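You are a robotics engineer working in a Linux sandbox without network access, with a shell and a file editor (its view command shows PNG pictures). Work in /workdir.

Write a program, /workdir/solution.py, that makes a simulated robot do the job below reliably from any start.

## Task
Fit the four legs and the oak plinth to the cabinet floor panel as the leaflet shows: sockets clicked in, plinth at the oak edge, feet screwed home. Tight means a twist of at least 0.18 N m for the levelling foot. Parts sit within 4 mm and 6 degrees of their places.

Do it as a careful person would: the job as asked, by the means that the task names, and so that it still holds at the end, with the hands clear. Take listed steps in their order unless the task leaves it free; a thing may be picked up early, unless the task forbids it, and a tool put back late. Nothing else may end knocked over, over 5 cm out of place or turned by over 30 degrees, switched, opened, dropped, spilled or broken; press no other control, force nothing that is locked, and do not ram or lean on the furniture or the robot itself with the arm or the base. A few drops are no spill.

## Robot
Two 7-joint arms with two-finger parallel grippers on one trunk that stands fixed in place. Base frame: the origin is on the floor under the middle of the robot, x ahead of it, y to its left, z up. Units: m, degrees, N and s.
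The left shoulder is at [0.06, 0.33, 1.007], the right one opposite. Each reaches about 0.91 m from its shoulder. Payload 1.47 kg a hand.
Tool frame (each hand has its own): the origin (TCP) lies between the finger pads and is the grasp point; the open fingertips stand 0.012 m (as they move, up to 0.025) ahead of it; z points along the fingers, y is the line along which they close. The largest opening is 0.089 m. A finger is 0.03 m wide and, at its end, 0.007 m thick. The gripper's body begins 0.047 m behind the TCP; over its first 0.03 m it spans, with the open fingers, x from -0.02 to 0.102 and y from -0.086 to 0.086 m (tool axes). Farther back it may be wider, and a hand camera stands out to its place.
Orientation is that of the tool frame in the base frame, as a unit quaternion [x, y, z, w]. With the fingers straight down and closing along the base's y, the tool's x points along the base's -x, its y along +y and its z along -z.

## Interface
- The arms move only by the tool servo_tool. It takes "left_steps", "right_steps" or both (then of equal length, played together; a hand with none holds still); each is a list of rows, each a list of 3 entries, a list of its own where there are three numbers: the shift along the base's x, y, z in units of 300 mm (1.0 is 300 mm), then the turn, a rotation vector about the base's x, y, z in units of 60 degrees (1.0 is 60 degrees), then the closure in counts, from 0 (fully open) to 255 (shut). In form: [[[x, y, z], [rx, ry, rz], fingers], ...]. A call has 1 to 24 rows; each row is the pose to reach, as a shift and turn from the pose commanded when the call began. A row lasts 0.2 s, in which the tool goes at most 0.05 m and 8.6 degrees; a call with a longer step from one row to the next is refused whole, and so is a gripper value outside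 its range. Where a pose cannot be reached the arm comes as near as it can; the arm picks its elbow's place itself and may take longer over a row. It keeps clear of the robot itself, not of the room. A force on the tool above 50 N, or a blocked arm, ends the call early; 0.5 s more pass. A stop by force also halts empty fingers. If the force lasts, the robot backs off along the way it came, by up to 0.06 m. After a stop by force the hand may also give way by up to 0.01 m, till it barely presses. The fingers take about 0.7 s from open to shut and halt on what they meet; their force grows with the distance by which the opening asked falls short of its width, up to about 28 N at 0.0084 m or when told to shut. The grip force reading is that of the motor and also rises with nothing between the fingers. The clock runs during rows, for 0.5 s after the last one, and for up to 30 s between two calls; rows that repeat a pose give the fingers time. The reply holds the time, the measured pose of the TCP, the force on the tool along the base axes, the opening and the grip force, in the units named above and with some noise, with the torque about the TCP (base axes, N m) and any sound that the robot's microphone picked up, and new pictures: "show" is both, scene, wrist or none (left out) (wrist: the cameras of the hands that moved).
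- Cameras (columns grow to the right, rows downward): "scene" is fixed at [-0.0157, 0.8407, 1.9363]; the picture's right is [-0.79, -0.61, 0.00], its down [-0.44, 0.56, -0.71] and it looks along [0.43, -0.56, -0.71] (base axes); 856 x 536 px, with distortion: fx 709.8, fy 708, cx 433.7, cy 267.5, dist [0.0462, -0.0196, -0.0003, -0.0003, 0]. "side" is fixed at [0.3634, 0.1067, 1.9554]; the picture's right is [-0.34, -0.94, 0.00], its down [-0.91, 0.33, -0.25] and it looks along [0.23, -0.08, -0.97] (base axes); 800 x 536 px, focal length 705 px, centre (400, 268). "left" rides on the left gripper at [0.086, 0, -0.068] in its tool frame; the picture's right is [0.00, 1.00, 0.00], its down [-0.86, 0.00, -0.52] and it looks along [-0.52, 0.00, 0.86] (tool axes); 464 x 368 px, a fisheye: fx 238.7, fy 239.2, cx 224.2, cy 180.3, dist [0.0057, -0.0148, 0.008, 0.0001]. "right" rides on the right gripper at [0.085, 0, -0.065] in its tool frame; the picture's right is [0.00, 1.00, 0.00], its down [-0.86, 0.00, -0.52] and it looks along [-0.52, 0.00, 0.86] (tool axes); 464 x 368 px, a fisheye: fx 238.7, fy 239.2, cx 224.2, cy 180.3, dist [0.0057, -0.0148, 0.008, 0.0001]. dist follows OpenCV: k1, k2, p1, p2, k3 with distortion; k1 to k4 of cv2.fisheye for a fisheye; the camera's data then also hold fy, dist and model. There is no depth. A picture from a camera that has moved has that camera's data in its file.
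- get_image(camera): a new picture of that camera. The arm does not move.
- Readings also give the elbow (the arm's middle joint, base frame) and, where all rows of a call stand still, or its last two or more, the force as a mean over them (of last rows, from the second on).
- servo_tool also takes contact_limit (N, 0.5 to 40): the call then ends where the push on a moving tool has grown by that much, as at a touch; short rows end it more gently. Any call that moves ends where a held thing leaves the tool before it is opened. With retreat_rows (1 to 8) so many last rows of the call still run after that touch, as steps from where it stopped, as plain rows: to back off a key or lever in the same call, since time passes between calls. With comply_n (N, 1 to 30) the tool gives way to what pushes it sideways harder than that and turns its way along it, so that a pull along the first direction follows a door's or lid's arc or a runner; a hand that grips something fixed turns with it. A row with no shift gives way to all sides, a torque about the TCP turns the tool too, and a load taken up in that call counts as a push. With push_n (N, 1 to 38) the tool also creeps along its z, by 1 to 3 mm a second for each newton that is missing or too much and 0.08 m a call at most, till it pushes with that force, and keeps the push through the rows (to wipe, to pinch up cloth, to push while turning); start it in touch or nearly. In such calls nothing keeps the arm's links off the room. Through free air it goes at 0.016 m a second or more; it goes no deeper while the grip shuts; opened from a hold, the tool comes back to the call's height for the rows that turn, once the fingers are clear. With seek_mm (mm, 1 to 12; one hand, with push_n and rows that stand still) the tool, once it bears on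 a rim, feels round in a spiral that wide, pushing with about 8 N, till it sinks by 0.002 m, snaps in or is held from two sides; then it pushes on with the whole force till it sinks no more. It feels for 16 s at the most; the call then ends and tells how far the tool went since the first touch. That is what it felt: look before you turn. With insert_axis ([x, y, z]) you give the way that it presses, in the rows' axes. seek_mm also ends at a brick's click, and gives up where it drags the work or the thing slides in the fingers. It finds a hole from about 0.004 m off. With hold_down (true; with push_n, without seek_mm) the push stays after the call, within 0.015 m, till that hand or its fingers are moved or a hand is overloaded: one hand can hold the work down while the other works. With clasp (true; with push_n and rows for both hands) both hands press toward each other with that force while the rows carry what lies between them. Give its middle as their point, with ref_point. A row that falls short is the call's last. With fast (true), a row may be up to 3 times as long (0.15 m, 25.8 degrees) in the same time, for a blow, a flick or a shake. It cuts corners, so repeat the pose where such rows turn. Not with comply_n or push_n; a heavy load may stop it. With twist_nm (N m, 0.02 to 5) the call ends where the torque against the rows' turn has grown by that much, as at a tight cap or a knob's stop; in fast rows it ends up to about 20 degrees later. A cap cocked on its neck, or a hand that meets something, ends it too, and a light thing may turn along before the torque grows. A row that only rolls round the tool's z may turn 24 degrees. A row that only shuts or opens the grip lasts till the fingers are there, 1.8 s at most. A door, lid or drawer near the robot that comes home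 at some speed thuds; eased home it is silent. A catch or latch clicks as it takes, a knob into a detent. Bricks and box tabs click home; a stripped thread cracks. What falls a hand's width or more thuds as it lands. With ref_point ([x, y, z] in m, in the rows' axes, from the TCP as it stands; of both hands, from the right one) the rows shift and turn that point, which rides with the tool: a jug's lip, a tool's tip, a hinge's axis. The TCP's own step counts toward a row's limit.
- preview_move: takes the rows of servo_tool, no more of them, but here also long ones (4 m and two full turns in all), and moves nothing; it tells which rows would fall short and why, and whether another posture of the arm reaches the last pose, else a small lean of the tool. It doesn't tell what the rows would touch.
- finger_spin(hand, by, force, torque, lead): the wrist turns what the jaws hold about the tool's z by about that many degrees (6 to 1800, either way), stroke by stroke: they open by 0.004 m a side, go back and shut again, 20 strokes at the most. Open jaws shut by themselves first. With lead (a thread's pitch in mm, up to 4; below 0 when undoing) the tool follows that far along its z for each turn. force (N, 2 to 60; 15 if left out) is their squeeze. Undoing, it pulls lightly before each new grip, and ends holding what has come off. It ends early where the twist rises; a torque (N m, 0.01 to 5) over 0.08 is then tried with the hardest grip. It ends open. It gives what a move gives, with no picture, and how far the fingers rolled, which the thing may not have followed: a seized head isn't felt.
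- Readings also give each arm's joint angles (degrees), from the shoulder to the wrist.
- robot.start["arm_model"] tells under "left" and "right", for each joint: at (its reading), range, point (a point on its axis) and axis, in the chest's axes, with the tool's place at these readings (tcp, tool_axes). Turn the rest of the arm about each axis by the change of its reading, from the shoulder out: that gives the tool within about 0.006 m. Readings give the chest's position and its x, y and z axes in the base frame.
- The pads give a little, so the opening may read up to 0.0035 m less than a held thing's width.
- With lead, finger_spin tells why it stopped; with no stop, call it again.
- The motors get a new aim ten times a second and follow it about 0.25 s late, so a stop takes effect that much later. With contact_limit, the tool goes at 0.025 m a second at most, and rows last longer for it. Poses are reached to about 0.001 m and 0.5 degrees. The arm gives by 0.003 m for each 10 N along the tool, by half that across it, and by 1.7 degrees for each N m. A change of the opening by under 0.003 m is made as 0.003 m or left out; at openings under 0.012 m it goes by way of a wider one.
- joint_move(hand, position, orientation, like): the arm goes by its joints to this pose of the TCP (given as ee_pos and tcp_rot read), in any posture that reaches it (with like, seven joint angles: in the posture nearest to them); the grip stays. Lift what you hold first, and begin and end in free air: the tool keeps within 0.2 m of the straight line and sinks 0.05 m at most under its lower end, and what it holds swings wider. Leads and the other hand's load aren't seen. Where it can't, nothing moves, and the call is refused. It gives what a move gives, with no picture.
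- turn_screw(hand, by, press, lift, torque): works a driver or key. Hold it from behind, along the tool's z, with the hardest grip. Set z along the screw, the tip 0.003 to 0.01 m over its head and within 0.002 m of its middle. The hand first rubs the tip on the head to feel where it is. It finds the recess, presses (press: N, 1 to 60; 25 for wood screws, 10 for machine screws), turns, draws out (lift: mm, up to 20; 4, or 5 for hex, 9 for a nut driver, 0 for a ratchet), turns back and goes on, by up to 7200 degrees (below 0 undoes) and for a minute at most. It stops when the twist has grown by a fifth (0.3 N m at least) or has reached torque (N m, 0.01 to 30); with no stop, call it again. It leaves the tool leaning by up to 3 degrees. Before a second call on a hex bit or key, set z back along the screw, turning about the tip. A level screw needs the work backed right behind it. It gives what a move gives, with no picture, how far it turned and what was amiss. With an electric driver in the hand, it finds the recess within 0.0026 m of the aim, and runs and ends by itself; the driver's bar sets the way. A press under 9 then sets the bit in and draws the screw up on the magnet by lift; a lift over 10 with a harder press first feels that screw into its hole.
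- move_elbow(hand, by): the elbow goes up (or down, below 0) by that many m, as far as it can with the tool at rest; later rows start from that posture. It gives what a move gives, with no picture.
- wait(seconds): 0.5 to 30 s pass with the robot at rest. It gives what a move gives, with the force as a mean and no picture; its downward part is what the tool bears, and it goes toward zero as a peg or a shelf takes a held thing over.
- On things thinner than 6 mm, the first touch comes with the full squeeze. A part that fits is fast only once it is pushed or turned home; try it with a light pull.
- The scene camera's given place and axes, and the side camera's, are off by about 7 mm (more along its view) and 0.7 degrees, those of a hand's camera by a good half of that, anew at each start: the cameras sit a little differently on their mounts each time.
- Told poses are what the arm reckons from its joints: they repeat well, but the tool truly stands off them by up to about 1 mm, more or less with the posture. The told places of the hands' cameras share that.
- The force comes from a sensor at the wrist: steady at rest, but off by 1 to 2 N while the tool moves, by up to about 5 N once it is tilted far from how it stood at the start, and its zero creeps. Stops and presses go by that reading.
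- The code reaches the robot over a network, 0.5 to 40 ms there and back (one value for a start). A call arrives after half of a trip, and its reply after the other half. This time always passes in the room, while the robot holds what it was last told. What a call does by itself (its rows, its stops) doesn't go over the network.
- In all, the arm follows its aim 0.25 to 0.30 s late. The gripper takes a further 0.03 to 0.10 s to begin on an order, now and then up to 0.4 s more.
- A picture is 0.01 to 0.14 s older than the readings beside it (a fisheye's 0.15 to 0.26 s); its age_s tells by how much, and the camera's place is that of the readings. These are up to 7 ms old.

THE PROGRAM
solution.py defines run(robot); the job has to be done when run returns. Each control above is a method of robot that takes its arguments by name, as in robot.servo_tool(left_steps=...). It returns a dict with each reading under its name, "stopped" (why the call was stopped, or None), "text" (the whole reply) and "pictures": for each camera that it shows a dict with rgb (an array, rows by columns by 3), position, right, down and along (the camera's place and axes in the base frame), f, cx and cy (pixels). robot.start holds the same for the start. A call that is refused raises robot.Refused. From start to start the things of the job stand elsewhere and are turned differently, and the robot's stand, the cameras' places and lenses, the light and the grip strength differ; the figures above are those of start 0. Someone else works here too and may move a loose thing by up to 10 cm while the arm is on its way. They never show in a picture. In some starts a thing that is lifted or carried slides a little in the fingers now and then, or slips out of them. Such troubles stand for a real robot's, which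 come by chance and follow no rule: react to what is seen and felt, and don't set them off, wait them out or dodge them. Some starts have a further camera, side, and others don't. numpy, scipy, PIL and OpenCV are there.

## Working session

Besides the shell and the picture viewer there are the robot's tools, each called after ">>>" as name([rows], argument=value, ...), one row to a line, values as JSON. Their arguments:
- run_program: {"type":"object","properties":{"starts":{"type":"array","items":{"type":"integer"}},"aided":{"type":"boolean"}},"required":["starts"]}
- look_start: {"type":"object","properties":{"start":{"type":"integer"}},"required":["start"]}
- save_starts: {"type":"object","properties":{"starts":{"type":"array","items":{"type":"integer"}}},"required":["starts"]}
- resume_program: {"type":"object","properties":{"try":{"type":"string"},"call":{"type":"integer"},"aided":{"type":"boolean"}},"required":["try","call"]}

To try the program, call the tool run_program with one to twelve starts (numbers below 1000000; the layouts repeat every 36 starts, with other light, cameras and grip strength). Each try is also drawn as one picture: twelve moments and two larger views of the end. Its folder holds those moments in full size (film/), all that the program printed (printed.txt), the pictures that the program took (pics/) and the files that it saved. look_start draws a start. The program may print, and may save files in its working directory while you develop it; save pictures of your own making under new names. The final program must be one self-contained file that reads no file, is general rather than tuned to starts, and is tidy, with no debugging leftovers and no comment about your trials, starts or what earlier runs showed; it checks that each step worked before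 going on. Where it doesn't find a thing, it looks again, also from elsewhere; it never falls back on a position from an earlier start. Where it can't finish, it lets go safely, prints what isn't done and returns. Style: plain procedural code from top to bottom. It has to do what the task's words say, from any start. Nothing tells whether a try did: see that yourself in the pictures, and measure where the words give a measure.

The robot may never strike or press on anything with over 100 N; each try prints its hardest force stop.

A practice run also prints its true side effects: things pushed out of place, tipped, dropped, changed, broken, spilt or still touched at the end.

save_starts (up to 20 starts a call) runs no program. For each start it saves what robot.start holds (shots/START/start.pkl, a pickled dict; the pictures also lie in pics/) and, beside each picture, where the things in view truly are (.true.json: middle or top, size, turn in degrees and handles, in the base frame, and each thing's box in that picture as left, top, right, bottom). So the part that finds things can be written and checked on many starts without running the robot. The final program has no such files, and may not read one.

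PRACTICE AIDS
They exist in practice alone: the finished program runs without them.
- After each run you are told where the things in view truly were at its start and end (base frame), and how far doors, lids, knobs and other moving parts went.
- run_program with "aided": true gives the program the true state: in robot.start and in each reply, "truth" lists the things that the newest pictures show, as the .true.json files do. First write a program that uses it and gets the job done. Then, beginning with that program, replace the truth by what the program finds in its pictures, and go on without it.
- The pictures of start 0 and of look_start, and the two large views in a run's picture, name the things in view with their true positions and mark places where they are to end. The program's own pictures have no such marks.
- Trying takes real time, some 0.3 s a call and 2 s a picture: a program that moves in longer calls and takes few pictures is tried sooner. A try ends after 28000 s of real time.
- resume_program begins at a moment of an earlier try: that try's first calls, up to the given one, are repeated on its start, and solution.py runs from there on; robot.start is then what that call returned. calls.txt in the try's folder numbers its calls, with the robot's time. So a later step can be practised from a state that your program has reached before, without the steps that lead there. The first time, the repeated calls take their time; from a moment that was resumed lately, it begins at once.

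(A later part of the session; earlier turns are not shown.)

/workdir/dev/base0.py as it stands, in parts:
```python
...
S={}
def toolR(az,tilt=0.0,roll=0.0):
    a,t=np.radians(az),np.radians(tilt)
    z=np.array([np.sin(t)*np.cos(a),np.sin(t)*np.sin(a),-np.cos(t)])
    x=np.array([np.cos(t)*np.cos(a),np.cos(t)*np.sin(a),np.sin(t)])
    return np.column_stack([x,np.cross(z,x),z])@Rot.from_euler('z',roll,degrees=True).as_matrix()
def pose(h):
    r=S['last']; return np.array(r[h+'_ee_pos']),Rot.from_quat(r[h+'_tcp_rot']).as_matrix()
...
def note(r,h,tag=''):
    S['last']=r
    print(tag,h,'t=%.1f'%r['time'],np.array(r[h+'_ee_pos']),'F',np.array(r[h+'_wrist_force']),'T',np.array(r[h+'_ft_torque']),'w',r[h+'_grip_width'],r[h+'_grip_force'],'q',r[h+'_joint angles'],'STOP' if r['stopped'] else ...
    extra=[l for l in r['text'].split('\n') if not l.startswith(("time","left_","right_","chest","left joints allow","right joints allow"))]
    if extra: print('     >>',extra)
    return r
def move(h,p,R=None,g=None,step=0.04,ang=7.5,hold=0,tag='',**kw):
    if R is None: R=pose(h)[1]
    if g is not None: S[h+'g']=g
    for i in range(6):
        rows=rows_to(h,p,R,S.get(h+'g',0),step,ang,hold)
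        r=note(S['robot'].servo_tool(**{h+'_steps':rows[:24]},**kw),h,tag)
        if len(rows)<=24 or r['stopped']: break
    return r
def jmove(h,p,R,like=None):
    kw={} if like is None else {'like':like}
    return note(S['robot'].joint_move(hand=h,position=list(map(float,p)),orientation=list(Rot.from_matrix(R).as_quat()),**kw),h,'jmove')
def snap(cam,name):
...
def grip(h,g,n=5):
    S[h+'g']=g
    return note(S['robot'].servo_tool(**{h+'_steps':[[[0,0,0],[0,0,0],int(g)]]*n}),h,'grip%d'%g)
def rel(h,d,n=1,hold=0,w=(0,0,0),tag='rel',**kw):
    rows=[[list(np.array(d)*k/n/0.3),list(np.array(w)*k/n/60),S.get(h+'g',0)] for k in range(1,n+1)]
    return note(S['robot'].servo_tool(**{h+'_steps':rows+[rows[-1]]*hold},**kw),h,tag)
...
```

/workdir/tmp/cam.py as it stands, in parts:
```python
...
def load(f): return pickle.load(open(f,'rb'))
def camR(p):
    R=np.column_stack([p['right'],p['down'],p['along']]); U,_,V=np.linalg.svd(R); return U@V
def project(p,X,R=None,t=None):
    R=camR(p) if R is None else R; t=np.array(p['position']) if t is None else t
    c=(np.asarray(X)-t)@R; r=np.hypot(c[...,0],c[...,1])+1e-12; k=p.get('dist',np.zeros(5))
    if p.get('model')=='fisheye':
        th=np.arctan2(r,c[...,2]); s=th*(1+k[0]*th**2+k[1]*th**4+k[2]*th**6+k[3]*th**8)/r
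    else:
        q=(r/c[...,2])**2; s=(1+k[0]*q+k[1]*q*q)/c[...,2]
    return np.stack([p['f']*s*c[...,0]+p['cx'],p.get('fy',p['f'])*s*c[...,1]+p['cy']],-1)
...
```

View /workdir/tmp/a.png

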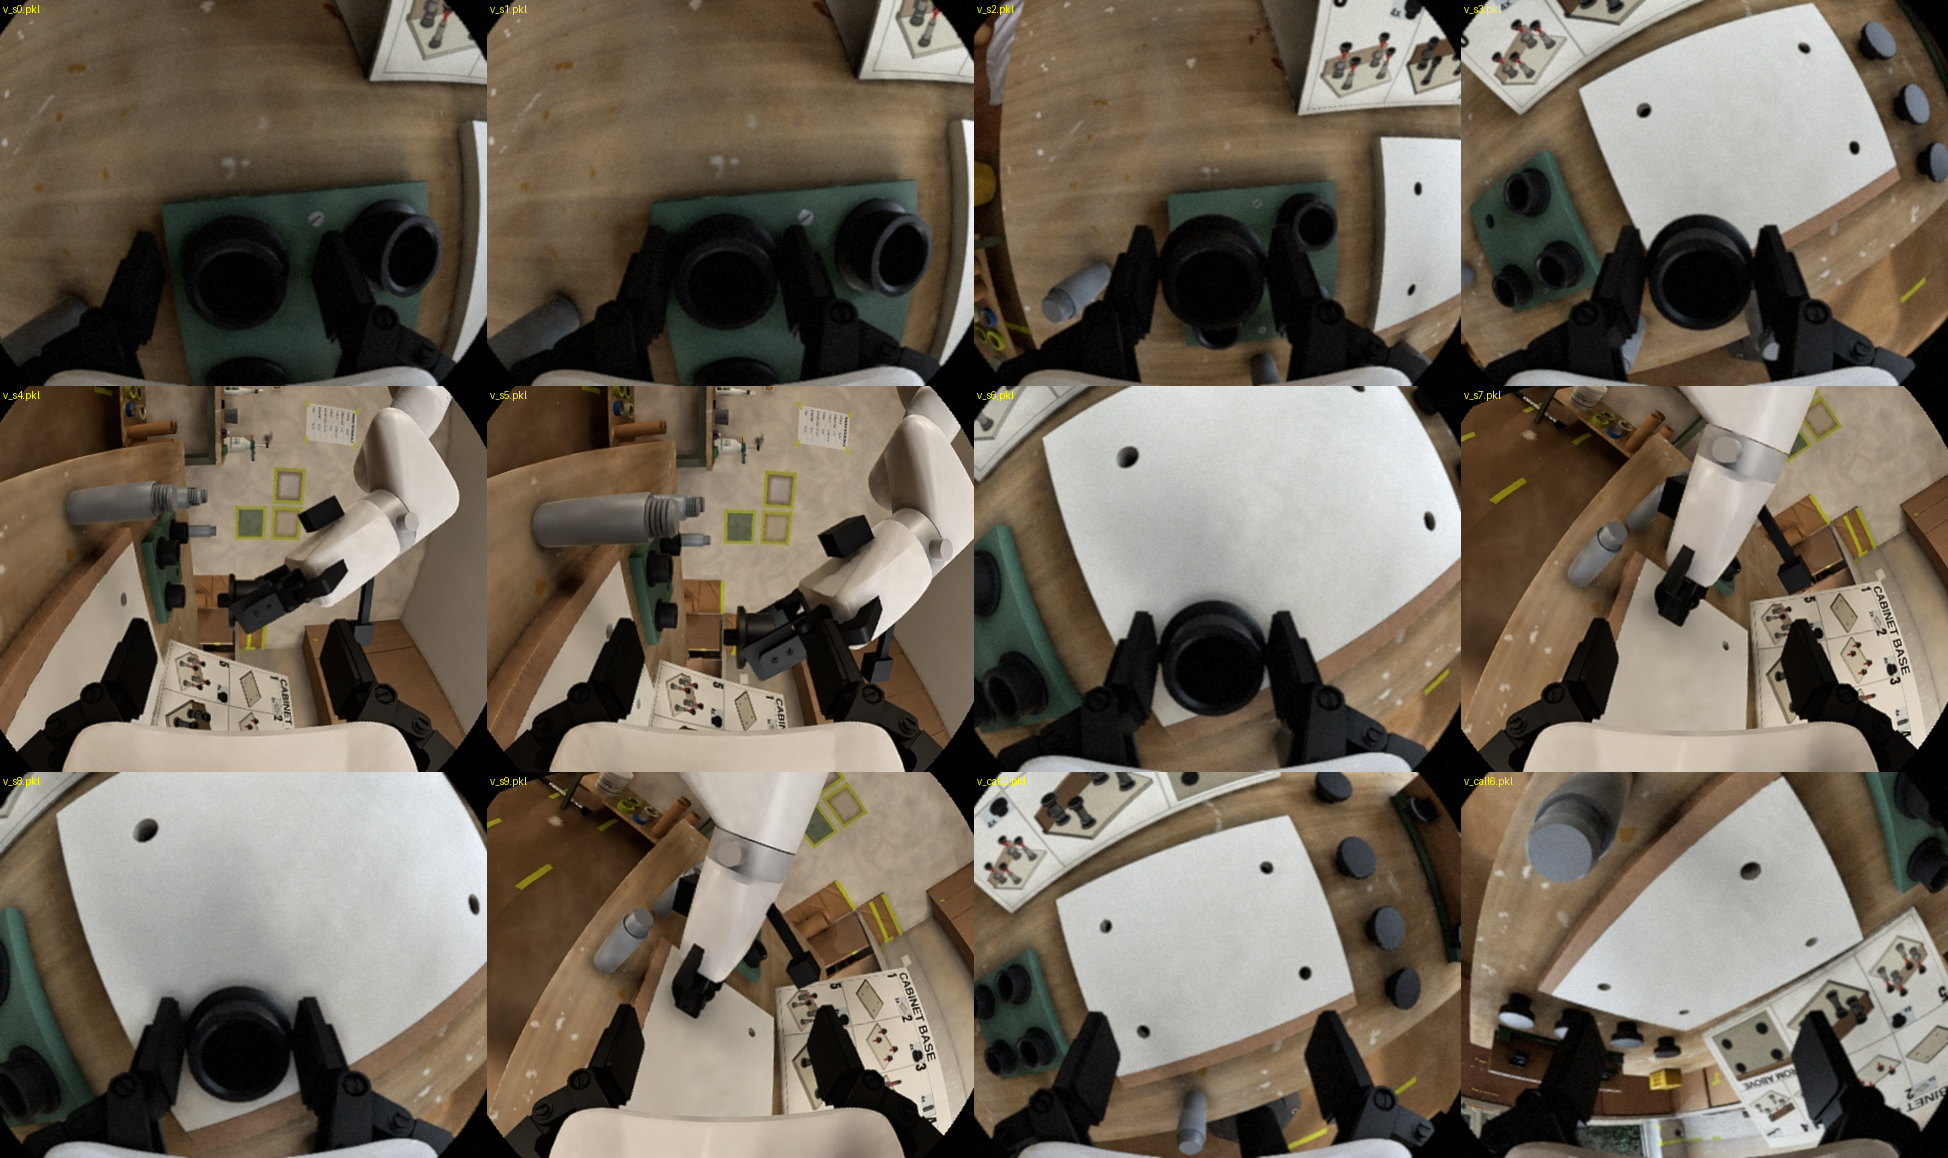

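```bash
cd /workdir/tmp; cat > calib.py <<'E'
from cam import *
from scipy.optimize import least_squares
from scipy import ndimage as ni
def toolpose(p): return np.array(p['tcp']),Rot.from_quat(p['quat']).as_matrix()
def campose(p,x):
    R=camR(p); return R@Rot.from_rotvec(x[3:6]).as_matrix(), np.array(p['position'])+R@x[:3]
def sample(im,uv): return ni.map_coordinates(im,[uv[...,1],uv[...,0]],order=1,mode='nearest')
def hole_centre(p,x,c,rad=0.0075):
    R,t=campose(p,x); g=p['rgb'].astype(float).mean(2); c=np.array(c,float)
    s=np.arange(-0.025,0.025,0.0005); X,Y=np.meshgrid(s,s,indexing='ij')
    uv=project(p,np.stack([X+c[0],Y+c[1],0*X+c[2]],-1),R,t)
    if uv.min()<0 or uv[...,0].max()>463 or uv[...,1].max()>330: return None
    o=sample(g,uv); w=np.percentile(o,80)
    if np.percentile(o,15)<0.7*w: return None
    m=o<0.8*w
    if m.sum()<200: return None
    c[:2]+=[X[m].mean(),Y[m].mean()]
    for it in range(3):
        a=np.linspace(0,2*np.pi,32,endpoint=False); d=np.stack([np.cos(a),np.sin(a),0*a],-1); r=np.arange(0.003,0.0135,0.0002)
        pr=sample(g,project(p,c+d[:,None]*r[None,:,None],R,t))
        lo=pr[:,5:12].mean(1); hi=pr[:,-8:].mean(1)
        e=r[-1]-(((pr-lo[:,None])/(hi-lo)[:,None])[:,8:].sum(1))*0.0002
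        A=np.column_stack([d[:,0],d[:,1],np.ones(32)]); sol=np.linalg.lstsq(A,e,rcond=None)[0]; c[:2]+=sol[:2]
    return project(p,c,R,t),sol[2],np.std(A@sol-e)
def calibrate(pics,H,verbose=True):
    x=np.zeros(6); H=np.array(H,float)
    for it in range(2):
        obs=[]
        for i,p in enumerate(pics):
            for k in range(4):
                o=hole_centre(p,x,H[k])
                if o is not None and o[2]<0.0008: obs.append((i,k)+o)
        def res(v):
            return np.concatenate([project(pics[i],v[6:].reshape(4,3)[k],*campose(pics[i],v[:6]))-uv for i,k,uv,_,_ in obs])
        s=least_squares(res,np.r_[x,H.ravel()],loss='soft_l1',f_scale=0.5,x_scale=0.001); x=s.x[:6]; H=s.x[6:].reshape(4,3)
    if verbose:
        print('n',len(obs),'rms',np.sqrt(np.mean(s.fun**2)),'x',x[:3]*1000,np.degrees(x[3:]),'rad',np.median([o[3] for o in obs]));print(H)
        print('sd',np.sqrt(np.diag(np.linalg.inv(s.jac.T@s.jac)))[:6]*1000*0.3)
        r=s.fun.reshape(-1,2)
        for i in range(len(pics)): print(i,[tuple(np.round(r[j],1).tolist()) for j,o in enumerate(obs) if o[0]==i])
    return x,H
if __name__=='__main__':
    d='../runs/004_start0/'; H=[[0.721+a,-0.051+b,0.758] for a in(-0.060,0.064) for b in(0.095,-0.095)]
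    out={}
    for h in 'lr':
        pics=[load(d+f'v_cal{h}{k}.pkl') for k in range(8)]
        out[h]=calibrate(pics,H)[0]
        for p in pics[:3]:
            t,R=toolpose(p); print(R.T@(np.array(p['position'])-t),R.T@p['along'])
    pickle.dump(out,open('cal0.pkl','wb'))
E
python3 calib.py; cd ../runs/004_start0;  python3 -c "
import pickle,numpy as np,cv2
ims=[pickle.load(open(f'v_{n}.pkl','rb'))['rgb'] for n in('s4','s5')]
o=np.hstack([cv2.resize((255*(i[60:300,190:464]/255.)**0.6).astype(np.uint8),None,fx=3.4,fy=3.4,interpolation=cv2.INTER_CUBIC) for i in ims]); cv2.imwrite('../../tmp/a.png',o[...,::-1])"
```

```text
n 31 rms 0.3487500519103586 x [-2.0982  0.2841  9.6698] [-0.1693  0.2713 -0.312 ] rad 0.007196988173917983
[[ 0.6614  0.0443  0.758 ]
 [ 0.6624 -0.1446  0.7583]
 [ 0.7847  0.0448  0.7577]
 [ 0.7857 -0.1441  0.7581]]
sd [0.6122 0.4873 1.3682 1.7379 2.3071 5.5426]
0 [(0.5, -0.2), (0.3, -0.2), (0.5, -0.2), (0.4, 0.0)]
1 [(-0.1, -0.4), (-0.3, -0.0), (-0.1, -0.1)]
2 [(0.0, 0.5), (0.0, 0.9), (0.4, 0.6), (0.1, 0.7)]
3 [(-0.0, 0.4), (0.1, 0.1), (-0.1, 0.7), (-0.3, 0.2)]
4 [(-0.1, -1.0), (-0.2, -0.7), (0.1, -0.6), (-0.0, -0.3)]
5 [(-0.0, 0.2), (0.3, -0.1), (-0.2, -0.1), (-0.4, -0.4)]
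6 [(-0.3, 0.2), (-0.1, 0.5), (-0.0, 0.2), (0.3, 0.4)]
7 [(-0.3, -0.2), (-0.0, -0.0), (0.1, -0.3), (-0.0, -0.1)]
[ 0.0867 -0.0003 -0.0679] [-0.5173 -0.0006  0.8558]
[ 0.0869 -0.0008 -0.0678] [-0.5179  0.0004  0.8554]
[ 0.0864 -0.0005 -0.0685] [-0.5166 -0.0004  0.8562]
n 28 rms 0.35580861099303396 x [ -0.9745  -0.7763 -12.2494] [ 0.0205 -0.1962 -0.0164] rad 0.0073800415765105576
[[ 0.6613  0.0455  0.7555]
 [ 0.6598 -0.1455  0.7552]
 [ 0.7858  0.0448  0.7551]
 [ 0.7846 -0.1464  0.7548]]
sd [0.7138 0.5309 1.894  1.8061 2.4846 5.872 ]
0 [(-0.3, 0.3), (-0.7, 0.1), (-0.8, 0.8), (-1.0, 0.3)]
1 [(0.4, 0.1), (0.2, -0.3), (0.6, 0.0)]
2 [(0.2, -0.1), (0.0, 0.3), (0.2, 0.0)]
3 [(0.2, -0.5), (0.8, -0.7), (0.4, -0.1)]
4 [(-0.4, 0.3), (-0.4, 0.3), (-0.3, 0.4), (-0.3, 0.3)]
5 [(0.0, -0.1), (-0.3, -0.2), (0.1, -0.2)]
6 [(0.0, -0.1), (0.0, -0.2), (0.3, -0.1), (0.0, -0.3)]
7 [(0.1, -0.0), (0.2, 0.0), (-0.1, -0.2), (0.1, -0.2)]
[ 0.085   0.0001 -0.0654] [-0.5167 -0.0016  0.8562]
[ 0.0848 -0.0002 -0.0651] [-0.5168  0.0013  0.8561]
[ 0.0849 -0.0005 -0.0651] [-0.516   0.0001  0.8566]
```

View /workdir/tmp/a.png

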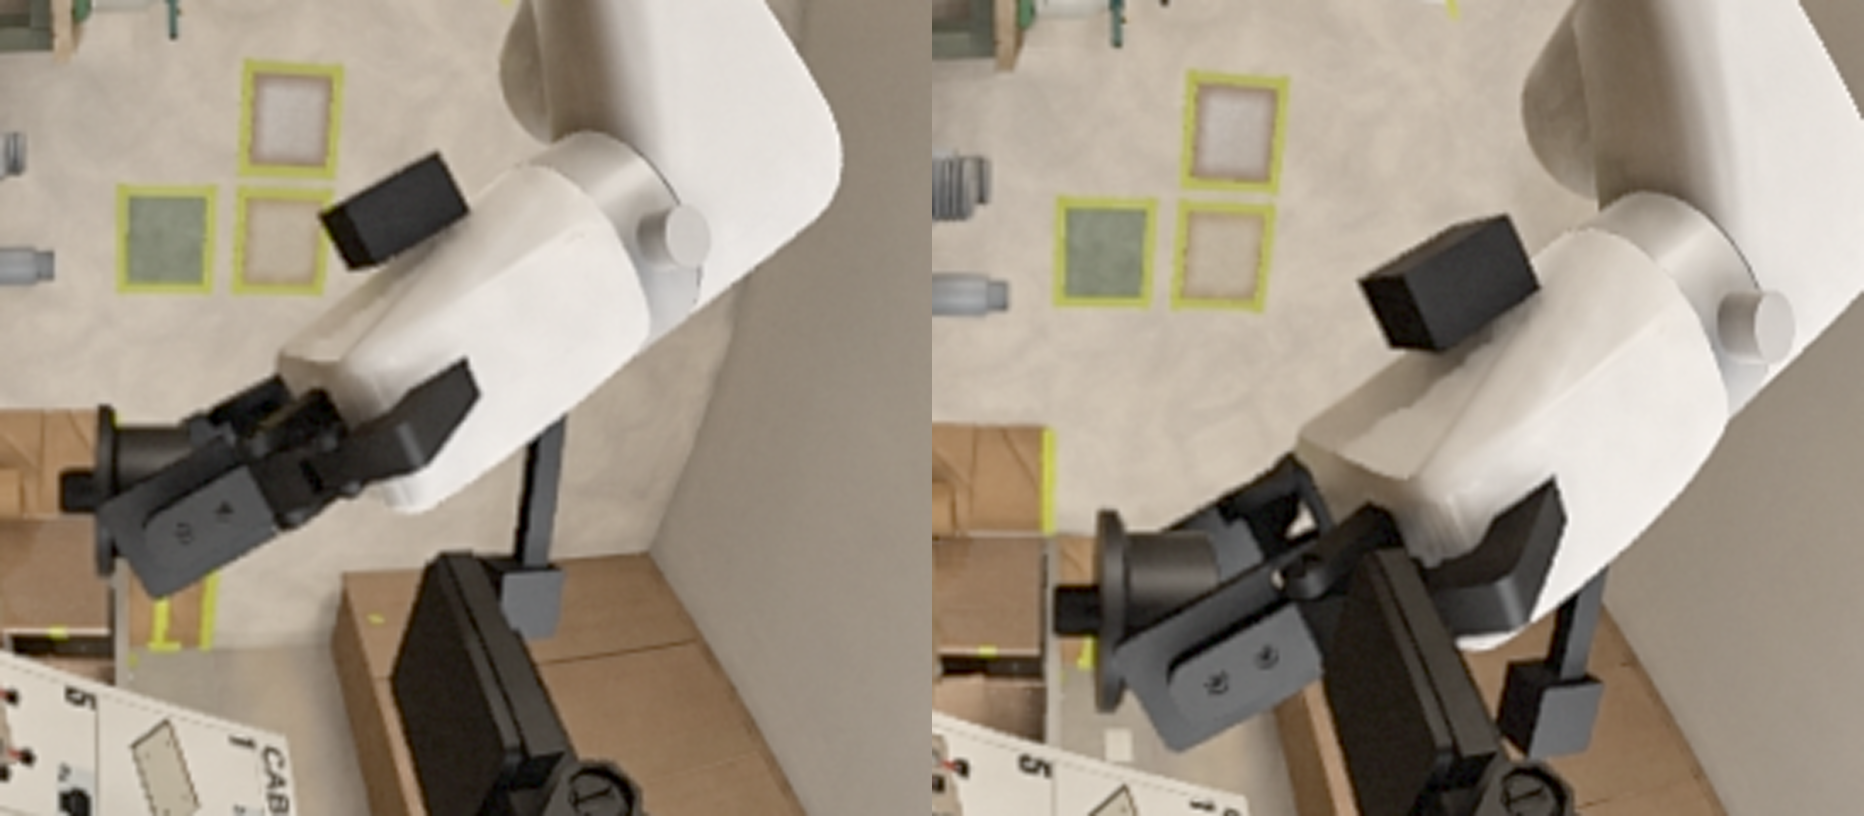

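```bash
cd /workdir/tmp; cat > tri.py <<'E'
from calib import *
cal=load('cal0.pkl'); d='../runs/004_start0/'
P=[load(d+f'v_{n}.pkl') for n in('s4','s5')]; L=load(d+'v_s3.pkl'); t,R=toolpose(L)
def px(u,v,k): return np.array([(u-932*k+0.5)/3.4-0.5+190,(v+0.5)/3.4-0.5+60])
def tri(a,b,tool=True):
    s=least_squares(lambda X:np.r_[project(P[0],X,*campose(P[0],cal['r']))-px(*a,0),project(P[1],X,*campose(P[1],cal['r']))-px(*b,1)],t)
    return (R.T@(s.x-t) if tool else s.x-t),np.abs(s.fun).max().round(2)
for n,a,b in [('box',(320,213),(1358,280)),('box',(438,152),(1507,214)),('box',(468,210),(1539,290)),('box',(357,270),(1437,352)),('tip',(155,600),(1177,753)),('tip',(98,515),(1115,652)),('cam',(500,640),(1530,758)),('cam',(563,568),(1601,680)),('link',(465,360),(1553,480)),('stub',(688,237),(1773,328)),('body',(280,355),(1298,438)),('wrist',(500,70),(1522,108))]:
    print(n,*tri(a,b))
def onaxis(u,v,k):
    p=P[k]; Rc,tc=campose(p,cal['r']); n=(t-tc)[:2]; n/=np.linalg.norm(n); s=np.array([n[1],-n[0],0])
    r=least_squares(lambda w:project(p,t+w[0]*s+[0,0,w[1]],Rc,tc)-px(u,v,k),[0,0]); return r.x*1000
for n,a in [('peg',(1056,590)),('peg',(1056,633)),('fl',(1099,511)),('fl',(1099,709)),('fl',(1117,511)),('cup',(1130,534)),('cup',(1210,532))]: print(n,onaxis(*a,1))
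E
python3 tri.py; cd ../runs/004_start0;  python3 -c "
import pickle,numpy as np,cv2
i=pickle.load(open(f'v_s5.pkl','rb'))['rgb']
o=cv2.resize((255*(i[90:180,30:230]/255.)**0.8).astype(np.uint8),None,fx=6,fy=6,interpolation=cv2.INTER_CUBIC); cv2.imwrite('../../tmp/a.png',o[...,::-1])"
```

```text
box [-0.0552 -0.0225 -0.0856] 0.28
box [-0.0548  0.0101 -0.121 ] 0.34
box [-0.0348  0.0163 -0.117 ] 0.33
box [-0.0384  0.03   -0.0744] 1.95
tip [0.0135 0.0328 0.0204] 0.02
tip [-0.0139  0.025   0.0222] 0.63
cam [ 0.0991  0.006  -0.0685] 0.16
cam [ 0.0876  0.008  -0.0991] 0.15
link [-0.0048  0.0481 -0.0823] 0.0
stub [ 0.001   0.0478 -0.1671] 0.02
body [-0.0172 -0.0481 -0.0533] 0.22
wrist [-0.0729 -0.1009 -0.2241] 0.33
peg [ -7.8123 -39.2946]
peg [  3.4661 -39.2495]
fl [-28.7266 -27.9739]
fl [ 23.5263 -28.0287]
fl [-28.7228 -23.1849]
cup [-22.5728 -19.7875]
cup [-22.8982   1.7839]
```

View /workdir/tmp/a.png

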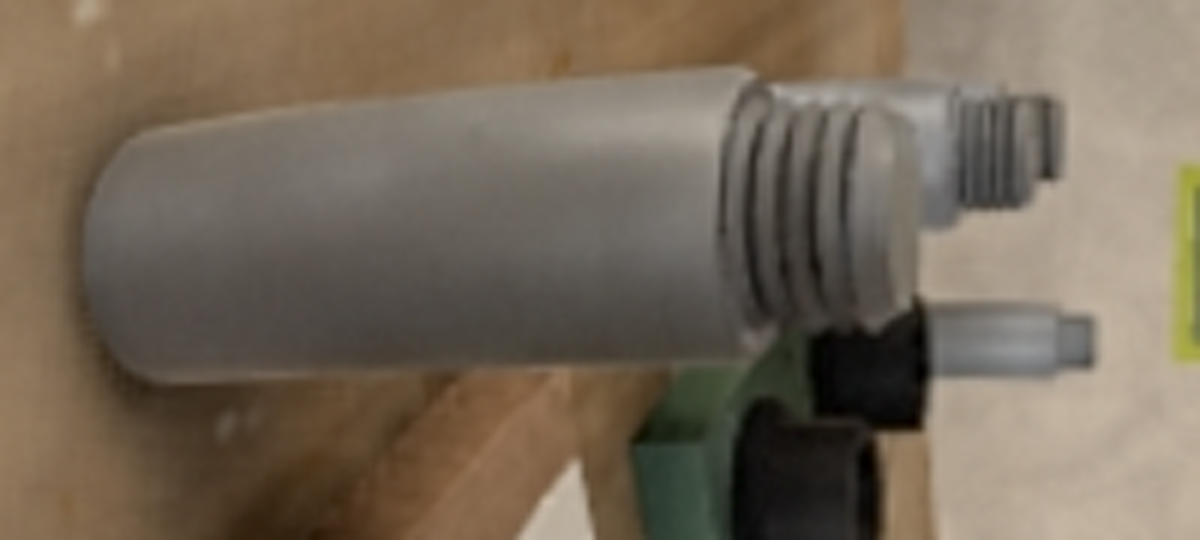

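```bash
cd /workdir; cat >> dev/base0.py <<'E'
def truth(names=None,cam='side'):
    r=S['robot'].get_image(camera=cam)
    for t in r['truth']:
        if names is None or any(n in t['name'] for n in names):
            if abs(t['centre'][1]+0.05)<0.16: print('   TRUE',t['name'],t['centre'],t['yaw'],t['tilt'],t['foot_top_z'])
E
sed -i "s/'q',r\[h+'_joint angles'\],//" dev/base0.py
cat dev/base0.py > solution.py; cat >> solution.py <<'E'
def run(robot):
    S['robot']=robot; S['last']=robot.start
    jmove('left',[0.55,0.30,1.02],toolR(0,0),[0,10,0,90,0,80,0])
    jmove('right',[0.55,-0.30,1.02],toolR(0,0),[0,10,0,90,0,80,0])
    h='left'; H=np.array([0.6612,0.0442,0])
    move(h,[0.768,0.283,0.88],toolR(-5,30),g=70)
    move(h,[0.768,0.283,0.793],step=0.02,hold=1)
    grip(h,255); snap(h,'s1')
    move(h,[0.768,0.283,0.88],step=0.02,hold=1)
    move(h,H+[0.003,0,0.90],toolR(-25,30),hold=1)
    move(h,H+[0.003,0,0.809],hold=1); snap(h,'s2')
    rel(h,[0,0,0],hold=3,push_n=30,seek_mm=5,insert_axis=[0,0,-1]); snap(h,'s3'); truth()
    grip(h,70)
    move(h,H+[0,0,0.92])
    move(h,[0.726,0.404,0.92],toolR(5,30),g=90)
    move(h,[0.726,0.404,0.815],step=0.02,hold=1); snap(h,'t0')
    grip(h,255); snap(h,'t1')
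    move(h,[0.726,0.404,0.93],step=0.02,hold=1); snap(h,'t2')
    move(h,H+[0,0,0.93],toolR(-25,30),hold=1); snap(h,'t3')
    move(h,H+[0.0015,0,0.864],hold=1); snap(h,'t4')
    for k in range(30):
        r=rel(h,[0,0,-0.002],hold=2)
        if r['left_wrist_force'][2]>28: break
    snap(h,'t5'); truth()
    rel(h,[0,0,0.012],n=3,hold=2)
    grip(h,90); truth()
    move(h,H+[0,0,0.95]); snap(h,'t6')
    move(h,[0.55,0.30,1.02],toolR(0,0))
    h='right'
    move(h,[0.766,-0.262,0.90],toolR(5,30),g=20)
    move(h,[0.766,-0.262,0.778],step=0.02,hold=1); snap(h,'f0')
    grip(h,255); snap(h,'f1')
    move(h,[0.766,-0.262,0.93],step=0.02,hold=1); snap(h,'f2')
    move(h,H+[0,0,0.93],toolR(30,30),hold=1); snap(h,'f3')
E
```

```text
(no output)
```

>>> run_program(starts=[0], aided=true)

```text
start 0: the program ran to its end; ended at 86 s after 69 calls; force stops 0; side effects: pl foot2 is still touched; picture: runs/005_start0/film.png
truly, at the start (base frame, m): cabinet floor panel middle [0.721, -0.051, 0.749], turned -90.0 degrees; leg tube middle [0.552, 0.027, 0.787], turned -110.0 degrees; leg tube middle [0.584, 0.162, 0.787], turned -93.0 degrees; leg tube middle [0.601, 0.239, 0.787], turned -71.0 degrees; leg tube middle [0.726, 0.404, 0.787], turned -104.0 degrees; oak plinth middle [0.715, -0.419, 0.788], turned 0.0 degrees; leg socket middle [0.682, 0.283, 0.766], turned -90.0 degrees; levelling foot middle [0.589, -0.277, 0.757], turned -69.0 degrees; leg socket middle [0.682, 0.197, 0.766], turned -90.0 degrees; levelling foot middle [0.673, -0.27, 0.757], turned -103.0 degrees; leg socket middle [0.768, 0.283, 0.766], turned -90.0 degrees; levelling foot middle [0.766, -0.262, 0.757], turned -87.0 degrees; leg socket middle [0.768, 0.197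, 0.766], turned -90.0 degrees; levelling foot middle [0.874, -0.288, 0.757], turned -106.0 degrees
truly, at the end (base frame, m): cabinet floor panel middle [0.722, -0.052, 0.749], turned -91.0 degrees; leg tube middle [0.552, 0.027, 0.787], turned -110.0 degrees; leg tube middle [0.584, 0.162, 0.787], turned -93.0 degrees; leg tube middle [0.601, 0.239, 0.787], turned -71.0 degrees; leg tube middle [0.663, 0.044, 0.811], turned -131.0 degrees; oak plinth middle [0.715, -0.419, 0.788], turned 0.0 degrees; leg socket middle [0.682, 0.283, 0.766], turned -90.0 degrees; levelling foot middle [0.589, -0.277, 0.757], turned -69.0 degrees; leg socket middle [0.682, 0.197, 0.766], turned -90.0 degrees; levelling foot middle [0.673, -0.27, 0.757], turned -103.0 degrees; leg socket middle [0.663, 0.044, 0.766], turned -111.0 degrees; levelling foot middle [0.66, 0.044, 0.909], turned -62.0 degrees; leg socket middle [0.768, 0.197, 0.766], turned -90.0 degrees; levelling foot middle [0.874, -0.288, 0.757], turned -106.0 degrees; leaflet middle [0.987, -0.01, 0.873], turned -84.0 degrees
02  0.23 -0.05] w 0.03 27.5  
rel left t=56.0 [0.663  0.0444 0.8389] F [-7.4  4.7 11.6] T [ 0.07  0.29 -0.04] w 0.03 27.7  
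rel left t=57.1 [0.6631 0.0443 0.839 ] F [-8.3  5.5 13.8] T [ 0.06  0.26 -0.05] w 0.03 27.4  
rel left t=58.3 [0.6636 0.044  0.839 ] F [-9.7  6.1 16.2] T [ 0.11  0.27 -0.05] w 0.03 28.6  
rel left t=59.4 [0.6636 0.0441 0.839 ] F [-10.4   6.1  18.4] T [ 0.12  0.27 -0.05] w 0.03 27.9  
rel left t=60.5 [0.664 0.044 0.839] F [-11.6   7.   21.1] T [ 0.15  0.29 -0.06] w 0.03 28.1  
rel left t=61.6 [0.6644 0.0439 0.839 ] F [-12.4   7.2  23.3] T [ 0.12  0.29 -0.04] w 0.03 28.1  
rel left t=62.8 [0.6647 0.0438 0.8389] F [-11.6   7.1  25. ] T [ 0.14  0.25 -0.04] w 0.03 28.0  
rel left t=63.9 [0.665  0.0433 0.8386] F [-12.1   7.3  26.7] T [ 0.09  0.24 -0.08] w 0.03 28.1  
rel left t=65.0 [0.6661 0.0429 0.8376] F [-11.5   7.   27.4] T [ 0.08  0.26 -0.08] w 0.0297 28.1  
rel left t=66.1 [0.6663 0.0427 0.8373] F [-12.1   6.9  29.9] T [ 0.05  0.31 -0.06] w 0.0297 28.1  
   TRUE cabinet floor panel [0.722, -0.052, 0.749] -91.0 0 [0.74, 0.758]
   TRUE leg tube [0.552, 0.027, 0.787] -110.0 0 [0.74, 0.833]
   TRUE leg tube [0.665, 0.043, 0.811] -132.0 3 [0.764, 0.858]
   TRUE leg socket [0.663, 0.044, 0.766] -111.0 0 [0.746, 0.786]
   TRUE leaflet [0.987, -0.01, 0.873] -84.0 0 [0.74, 1.005]
rel left t=67.7 [0.6665 0.0427 0.8375] F [-4.8  3.4 14.6] T [-0.14  0.02 -0.06] w 0.0297 28.0  
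grip90 left t=70.0 [0.6664 0.0427 0.8371] F [-0.6  1.4  0.7] T [-0.18 -0.05 -0.07] w 0.0572 0.1  
   TRUE cabinet floor panel [0.722, -0.052, 0.749] -91.0 0 [0.74, 0.758]
   TRUE leg tube [0.552, 0.027, 0.787] -110.0 0 [0.74, 0.833]
   TRUE leg tube [0.663, 0.044, 0.811] -131.0 0 [0.764, 0.857]
   TRUE leg socket [0.663, 0.044, 0.766] -111.0 0 [0.746, 0.786]
   TRUE leaflet [0.987, -0.01, 0.873] -84.0 0 [0.74, 1.005]
 left t=71.4 [0.6579 0.0462 0.9363] F [-0.6  1.   0.5] T [-0.13 -0.06 -0.05] w 0.0572 0.0  
 left t=73.7 [0.5499 0.2997 1.0202] F [0.  0.2 0.1] T [-0.02  0.    0.  ] w 0.0572 0.1  
 right t=76.3 [ 0.7662 -0.2625  0.9005] F [ 0.   0.3 -0.4] T [-0.04 -0.03 -0.04] w 0.0821 0.0  
 right t=78.6 [ 0.7661 -0.2615  0.7783] F [-0.1  0.2  0. ] T [-0.03 -0.02 -0.03] w 0.0821 0.1  
grip255 right t=81.3 [ 0.7663 -0.2615  0.7785] F [-0.6  0.1  1.9] T [-0.02 -0.01 -0.02] w 0.0537 27.9  
 right t=83.7 [ 0.7658 -0.2615  0.9286] F [-0.4  0.3 -0.6] T [-0.04 -0.09 -0.04] w 0.0537 28.2  
 right t=86.2 [0.6604 0.0443 0.9305] F [-0.6 -0.1 -0.2] T [ 0.02 -0.09 -0.03] w 0.0537 27.9
```

```bash
cd /workdir/runs/; d=$(ls -d * | tail -1); cd $d; head -75 printed.txt | tail -68 | sed 's/^rel left//; s/ w 0.0[0-9]* 2[0-9.]* *$//' | cut -c1-330; tail -2 calls.txt | cut -c1-200
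```

```text
jmove left t=3.2 [0.5502 0.2995 1.0201] F [-0.1  0.   0. ] T [-0.01 -0.01  0.  ] w 0.0888 0.1  
jmove right t=6.8 [ 0.5503 -0.3004  1.0198] F [-0.2  0.1 -0.6] T [-0.03 -0.03  0.  ] w 0.0888 0.0  
 left t=8.8 [0.7668 0.2832 0.8796] F [-1.1  1.2  0. ] T [-0.16 -0.14 -0.07] w 0.0648 0.1  
 left t=10.6 [0.7689 0.2827 0.7935] F [-1.   0.9  0.2] T [-0.13 -0.12 -0.05] w 0.0648 0.1  
grip255 left t=12.5 [0.7688 0.2827 0.7934] F [-0.8  1.1  0.2] T [-0.15 -0.09 -0.07]
 left t=14.2 [0.768  0.2826 0.8801] F [-0.8  0.9 -0.1] T [-0.14 -0.11 -0.06]
 left t=16.5 [0.6646 0.0449 0.8998] F [-0.3  1.2  0. ] T [-0.16 -0.04 -0.07]
 left t=17.8 [0.6637 0.0441 0.8094] F [-0.6  1.1  0.2] T [-0.15 -0.07 -0.05]
 t=21.2 [0.6623 0.0445 0.7933] F [-0.6  0.7  0.7] T [-0.11 -0.11 -0.02] w 0.0413 27.7 STOP stopped in row 4 (left hand): it sank and bears again, or is held from two sides; the commanded pose is now the measured one
     >> ['the left tool went since the first touch: [-0.0013, 0.0009, -0.0108]', 'heard: snap', 'stopped in row 4 (left hand): it sank and bears again, or is held from two sides; the commanded pose is now the measured one']
   TRUE cabinet floor panel [0.721, -0.051, 0.749] -90.0 0 [0.74, 0.758]
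   TRUE leg tube [0.552, 0.027, 0.787] -110.0 0 [0.74, 0.833]
   TRUE leg socket [0.661, 0.045, 0.766] -110.0 0 [0.746, 0.786]
   TRUE leaflet [0.987, -0.01, 0.873] -84.0 0 [0.74, 1.005]
grip70 left t=23.0 [0.6623 0.0445 0.7933] F [-0.6  0.9  0.3] T [-0.12 -0.07 -0.04] w 0.064 0.0  
 left t=24.5 [0.6615 0.044  0.9199] F [-0.5  1.1  0.4] T [-0.14 -0.05 -0.06] w 0.064 0.0  
 left t=27.1 [0.7258 0.4051 0.92  ] F [-0.9  1.   0. ] T [-0.14 -0.13 -0.07] w 0.0572 0.0  
 left t=29.1 [0.7269 0.403  0.8151] F [-0.8  0.9  0.1] T [-0.14 -0.11 -0.07] w 0.0572 0.0  
grip255 left t=31.0 [0.7268 0.4031 0.8151] F [-0.9  0.9  0.1] T [-0.13 -0.13 -0.06]
 left t=33.0 [0.7261 0.4039 0.9295] F [-1.   0.7 -0.4] T [-0.12 -0.13 -0.06]
 left t=35.7 [0.6604 0.044  0.9304] F [-0.6  1.   0.2] T [-0.14 -0.05 -0.06]
 left t=36.9 [0.6628 0.0446 0.8638] F [-0.5  1.4  0.3] T [-0.18 -0.05 -0.07]
 t=38.0 [0.663  0.0443 0.8616] F [-0.5  1.1  0.2] T [-0.15 -0.04 -0.06]
 t=39.1 [0.6629 0.0445 0.8594] F [-0.5  1.   0.4] T [-0.13 -0.03 -0.05]
 t=40.2 [0.6625 0.0445 0.8581] F [-1.5  1.3  2.1] T [-0.11  0.01 -0.04]
 t=41.4 [0.6627 0.0446 0.8578] F [-4.4  2.4  4.6] T [-0.06  0.16 -0.05]
 t=42.5 [0.6623 0.0452 0.8523] F [-2.6  1.6 -0.3] T [-0.07  0.12 -0.04]
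 t=43.6 [0.6623 0.0449 0.8526] F [-3.1  2.4  0.5] T [-0.03  0.12 -0.04]
 t=44.8 [0.6628 0.0448 0.8503] F [-1.9  1.6  0.9] T [-0.08  0.06 -0.05]
 t=45.9 [0.6622 0.0448 0.848 ] F [-0.9  1.2  0.3] T [-0.12 -0.02 -0.05]
 t=47.0 [0.6628 0.0451 0.8453] F [-2.4  1.3  0.6] T [-0.12  0.06 -0.06]
 t=48.1 [0.6627 0.0449 0.8436] F [-1.6  1.5  0.7] T [-0.12  0.   -0.05]
 t=49.3 [0.6625 0.0449 0.8419] F [-0.9  1.1  0.2] T [-0.14  0.   -0.06]
 t=50.4 [0.6628 0.0444 0.8393] F [-2.4  2.   0. ] T [-0.06  0.05 -0.04]
 t=51.5 [0.6629 0.0446 0.8391] F [-3.   1.9  1.1] T [-0.1   0.09 -0.06]
 t=52.6 [0.6628 0.0445 0.839 ] F [-3.6  2.9  3.6] T [-0.09  0.1  -0.06]
 t=53.8 [0.663  0.0445 0.839 ] F [-5.8  3.2  6.8] T [-0.03  0.21 -0.05]
 t=54.9 [0.6629 0.0445 0.839 ] F [-6.3  4.1  9. ] T [ 0.02  0.23 -0.05]
 t=56.0 [0.663  0.0444 0.8389] F [-7.4  4.7 11.6] T [ 0.07  0.29 -0.04]
 t=57.1 [0.6631 0.0443 0.839 ] F [-8.3  5.5 13.8] T [ 0.06  0.26 -0.05]
 t=58.3 [0.6636 0.044  0.839 ] F [-9.7  6.1 16.2] T [ 0.11  0.27 -0.05]
 t=59.4 [0.6636 0.0441 0.839 ] F [-10.4   6.1  18.4] T [ 0.12  0.27 -0.05]
 t=60.5 [0.664 0.044 0.839] F [-11.6   7.   21.1] T [ 0.15  0.29 -0.06]
 t=61.6 [0.6644 0.0439 0.839 ] F [-12.4   7.2  23.3] T [ 0.12  0.29 -0.04]
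 t=62.8 [0.6647 0.0438 0.8389] F [-11.6   7.1  25. ] T [ 0.14  0.25 -0.04]
 t=63.9 [0.665  0.0433 0.8386] F [-12.1   7.3  26.7] T [ 0.09  0.24 -0.08]
 t=65.0 [0.6661 0.0429 0.8376] F [-11.5   7.   27.4] T [ 0.08  0.26 -0.08]
 t=66.1 [0.6663 0.0427 0.8373] F [-12.1   6.9  29.9] T [ 0.05  0.31 -0.06]
   TRUE cabinet floor panel [0.722, -0.052, 0.749] -91.0 0 [0.74, 0.758]
   TRUE leg tube [0.552, 0.027, 0.787] -110.0 0 [0.74, 0.833]
   TRUE leg tube [0.665, 0.043, 0.811] -132.0 3 [0.764, 0.858]
   TRUE leg socket [0.663, 0.044, 0.766] -111.0 0 [0.746, 0.786]
   TRUE leaflet [0.987, -0.01, 0.873] -84.0 0 [0.74, 1.005]
 t=67.7 [0.6665 0.0427 0.8375] F [-4.8  3.4 14.6] T [-0.14  0.02 -0.06]
grip90 left t=70.0 [0.6664 0.0427 0.8371] F [-0.6  1.4  0.7] T [-0.18 -0.05 -0.07] w 0.0572 0.1  
   TRUE cabinet floor panel [0.722, -0.052, 0.749] -91.0 0 [0.74, 0.758]
   TRUE leg tube [0.552, 0.027, 0.787] -110.0 0 [0.74, 0.833]
   TRUE leg tube [0.663, 0.044, 0.811] -131.0 0 [0.764, 0.857]
   TRUE leg socket [0.663, 0.044, 0.766] -111.0 0 [0.746, 0.786]
   TRUE leaflet [0.987, -0.01, 0.873] -84.0 0 [0.74, 1.005]
 left t=71.4 [0.6579 0.0462 0.9363] F [-0.6  1.   0.5] T [-0.13 -0.06 -0.05] w 0.0572 0.0  
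 left t=73.7 [0.5499 0.2997 1.0202] F [0.  0.2 0.1] T [-0.02  0.    0.  ] w 0.0572 0.1  
 right t=76.3 [ 0.7662 -0.2625  0.9005] F [ 0.   0.3 -0.4] T [-0.04 -0.03 -0.04] w 0.0821 0.0  
 right t=78.6 [ 0.7661 -0.2615  0.7783] F [-0.1  0.2  0. ] T [-0.03 -0.02 -0.03] w 0.0821 0.1  
grip255 right t=81.3 [ 0.7663 -0.2615  0.7785] F [-0.6  0.1  1.9] T [-0.02 -0.01 -0.02]
 right t=83.7 [ 0.7658 -0.2615  0.9286] F [-0.4  0.3 -0.6] T [-0.04 -0.09 -0.04]
 right t=86.2 [0.6604 0.0443 0.9305] F [-0.6 -0.1 -0.2] T [ 0.02 -0.09 -0.03]
68 86.2 s servo_tool
69 86.2 s get_image
```

```bash
cd /workdir; cat > dev/patch.py <<'E'
import re
s=open('dev/base0.py').read()
s=s[:s.index('def truth(')]
s+='''
def truth(names=('tube','foot','socket','panel'),cam='side',near=None):
    r=S['robot'].get_image(camera=cam); o=[]
    for t in r['truth']:
        if any(n in t['name'] for n in names) and (near is None or np.hypot(t['centre'][0]-near[0],t['centre'][1]-near[1])<0.03 or 'panel' in t['name']):
            o.append('%s %s y%d t%d'%(t['name'].split()[-1],t['centre'],t['yaw'],t['tilt']))
    print('   TRUE',' | '.join(o))
'''
open('dev/base0.py','w').write(s)
E
python3 dev/patch.py
cat dev/base0.py > solution.py; cat >> solution.py <<'E'
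def run(robot):
    S['robot']=robot; S['last']=robot.wait(seconds=0.5); S['rightg']=255
    h='right'; H=np.array([0.6625,0.0438,0])
    move(h,H+[0,0,0.92],toolR(70,30),hold=1)
    move(h,H+[0,0,0.898],hold=1); snap(h,'f4')
    for k in range(14):
        r=rel(h,[0,0,-0.0015],hold=2)
        if r['right_wrist_force'][2]>5: break
    truth(near=H); snap(h,'f5')
    for s in range(6):
        for k in range(2):
            rel(h,[0,0,-0.0004],w=(0,0,-40),n=6,hold=1,twist_nm=0.3); truth(near=H)
        p=pose(h)[0]
        grip(h,50,2)
        rel(h,[0,0,0],w=(0,0,80),n=10)
        grip(h,255,2)
    snap(h,'f6')
E
```

```text
(no output)
```

>>> resume_program(try="005_start0", call=69, aided=true)

```text
start 0: the program ran to its end; ended at 154 s after 57 calls; force stops 0; side effects: pl foot2 is still touched; picture: runs/006_start0/film.png
truly, at the start (base frame, m): cabinet floor panel middle [0.721, -0.051, 0.749], turned -90.0 degrees; leg tube middle [0.552, 0.027, 0.787], turned -110.0 degrees; leg tube middle [0.584, 0.162, 0.787], turned -93.0 degrees; leg tube middle [0.601, 0.239, 0.787], turned -71.0 degrees; leg tube middle [0.726, 0.404, 0.787], turned -104.0 degrees; oak plinth middle [0.715, -0.419, 0.788], turned 0.0 degrees; leg socket middle [0.682, 0.283, 0.766], turned -90.0 degrees; levelling foot middle [0.589, -0.277, 0.757], turned -69.0 degrees; leg socket middle [0.682, 0.197, 0.766], turned -90.0 degrees; levelling foot middle [0.673, -0.27, 0.757], turned -103.0 degrees; leg socket middle [0.768, 0.283, 0.766], turned -90.0 degrees; levelling foot middle [0.766, -0.262, 0.757], turned -87.0 degrees; leg socket middle [0.768, 0.197, 0.766], turned -90.0 degrees; levelling foot middle [0.874, -0.288, 0.757], turned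 -106.0 degrees
truly, at the end (base frame, m): cabinet floor panel middle [0.722, -0.052, 0.749], turned -91.0 degrees; leg tube middle [0.552, 0.027, 0.787], turned -110.0 degrees; leg tube middle [0.584, 0.162, 0.787], turned -93.0 degrees; leg tube middle [0.601, 0.239, 0.787], turned -71.0 degrees; leg tube middle [0.664, 0.045, 0.811], turned 130.0 degrees; oak plinth middle [0.715, -0.419, 0.788], turned 0.0 degrees; leg socket middle [0.682, 0.283, 0.766], turned -90.0 degrees; levelling foot middle [0.589, -0.277, 0.757], turned -69.0 degrees; leg socket middle [0.682, 0.197, 0.766], turned -90.0 degrees; levelling foot middle [0.673, -0.27, 0.757], turned -103.0 degrees; leg socket middle [0.663, 0.044, 0.766], turned -111.0 degrees; levelling foot middle [0.664, 0.045, 0.868], turned -142.0 degrees; leg socket middle [0.768, 0.197, 0.766], turned -90.0 degrees; levelling foot middle [0.874, -0.288, 0.757], turned -106.0 degrees; leaflet middle [0.987, -0.01, 0.873], turned -84.0 degrees
841] F [-0.7 -0.7  1.7] T [ 0.09 -0.06 -0.04] w 0.0537 28.4  
rel right t=128.8 [0.6623 0.0438 0.8843] F [-1.2 -0.2  2.2] T [ 0.06 -0.15 -0.05] w 0.0537 28.1  
   TRUE panel [0.722, -0.052, 0.749] y-91 t0 | tube [0.663, 0.044, 0.811] y-29 t0 | socket [0.663, 0.044, 0.766] y-111 t0 | foot [0.663, 0.044, 0.868] y58 t0
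rel right t=130.8 [0.6625 0.044  0.8844] F [0.  0.1 3. ] T [ 0.12 -0.13  0.03] w 0.0537 28.2  
   TRUE panel [0.722, -0.052, 0.749] y-91 t0 | tube [0.663, 0.044, 0.811] y-70 t0 | socket [0.663, 0.044, 0.766] y-111 t0 | foot [0.663, 0.044, 0.868] y18 t0
grip50 right t=132.2 [0.6627 0.0441 0.8825] F [-0.4 -0.6  0.2] T [ 0.07 -0.04  0.03] w 0.0713 0.1  
rel right t=134.7 [0.6619 0.044  0.8825] F [-0.8 -0.1 -0.1] T [ 0.02 -0.1  -0.04] w 0.0713 0.0  
grip255 right t=136.1 [0.6624 0.0437 0.883 ] F [-0.8 -0.2  0.1] T [ 0.02 -0.1  -0.06] w 0.0532 27.4  
rel right t=138.0 [0.6626 0.0442 0.8832] F [-0.5  0.1  1.8] T [ 0.09 -0.03  0.  ] w 0.0532 27.6  
   TRUE panel [0.722, -0.052, 0.749] y-91 t0 | tube [0.663, 0.044, 0.811] y-109 t0 | socket [0.663, 0.044, 0.766] y-111 t0 | foot [0.664, 0.044, 0.868] y-22 t0
rel right t=140.0 [0.6623 0.0443 0.8833] F [-0.7  0.1  2.6] T [-0.01 -0.1   0.01] w 0.0532 27.6  
   TRUE panel [0.722, -0.052, 0.749] y-91 t0 | tube [0.663, 0.044, 0.811] y-149 t0 | socket [0.663, 0.044, 0.766] y-111 t0 | foot [0.663, 0.044, 0.868] y-62 t0
grip50 right t=141.1 [0.6623 0.0438 0.8818] F [-0.5 -0.2  0.1] T [ 0.03 -0.07  0.01] w 0.0716 0.0  
rel right t=143.6 [0.6625 0.0441 0.8821] F [-0.5 -0.4  0.2] T [ 0.05 -0.06 -0.04] w 0.0716 0.0  
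grip255 right t=145.0 [0.6627 0.044  0.882 ] F [-0.8 -0.4 -0.3] T [ 0.03 -0.14 -0.06] w 0.0524 28.0  
rel right t=146.9 [0.6622 0.0439 0.8822] F [-0.2 -0.6  1.9] T [-0.12 -0.04 -0.02] w 0.0524 27.7  
   TRUE panel [0.722, -0.052, 0.749] y-91 t0 | tube [0.663, 0.045, 0.811] y171 t0 | socket [0.663, 0.044, 0.766] y-111 t0 | foot [0.664, 0.044, 0.868] y-102 t0
rel right t=148.9 [0.662  0.0438 0.8823] F [-0.1 -0.2  2.6] T [-0.05  0.   -0.02] w 0.0524 28.3  
   TRUE panel [0.722, -0.052, 0.749] y-91 t0 | tube [0.663, 0.044, 0.811] y130 t1 | socket [0.663, 0.044, 0.766] y-111 t0 | foot [0.663, 0.044, 0.868] y-142 t1
grip50 right t=150.1 [0.6619 0.0442 0.8809] F [-0.1  0.  -0.1] T [ 0.   -0.03 -0.01] w 0.0721 0.1  
rel right t=152.8 [0.6624 0.0438 0.8812] F [-0.7 -0.2 -0.3] T [ 0.04 -0.08 -0.04] w 0.0721 0.1  
grip255 right t=154.4 [0.6624 0.0436 0.8813] F [-0.7 -0.3  0.1] T [ 0.02 -0.09 -0.05] w 0.0537 27.5
```

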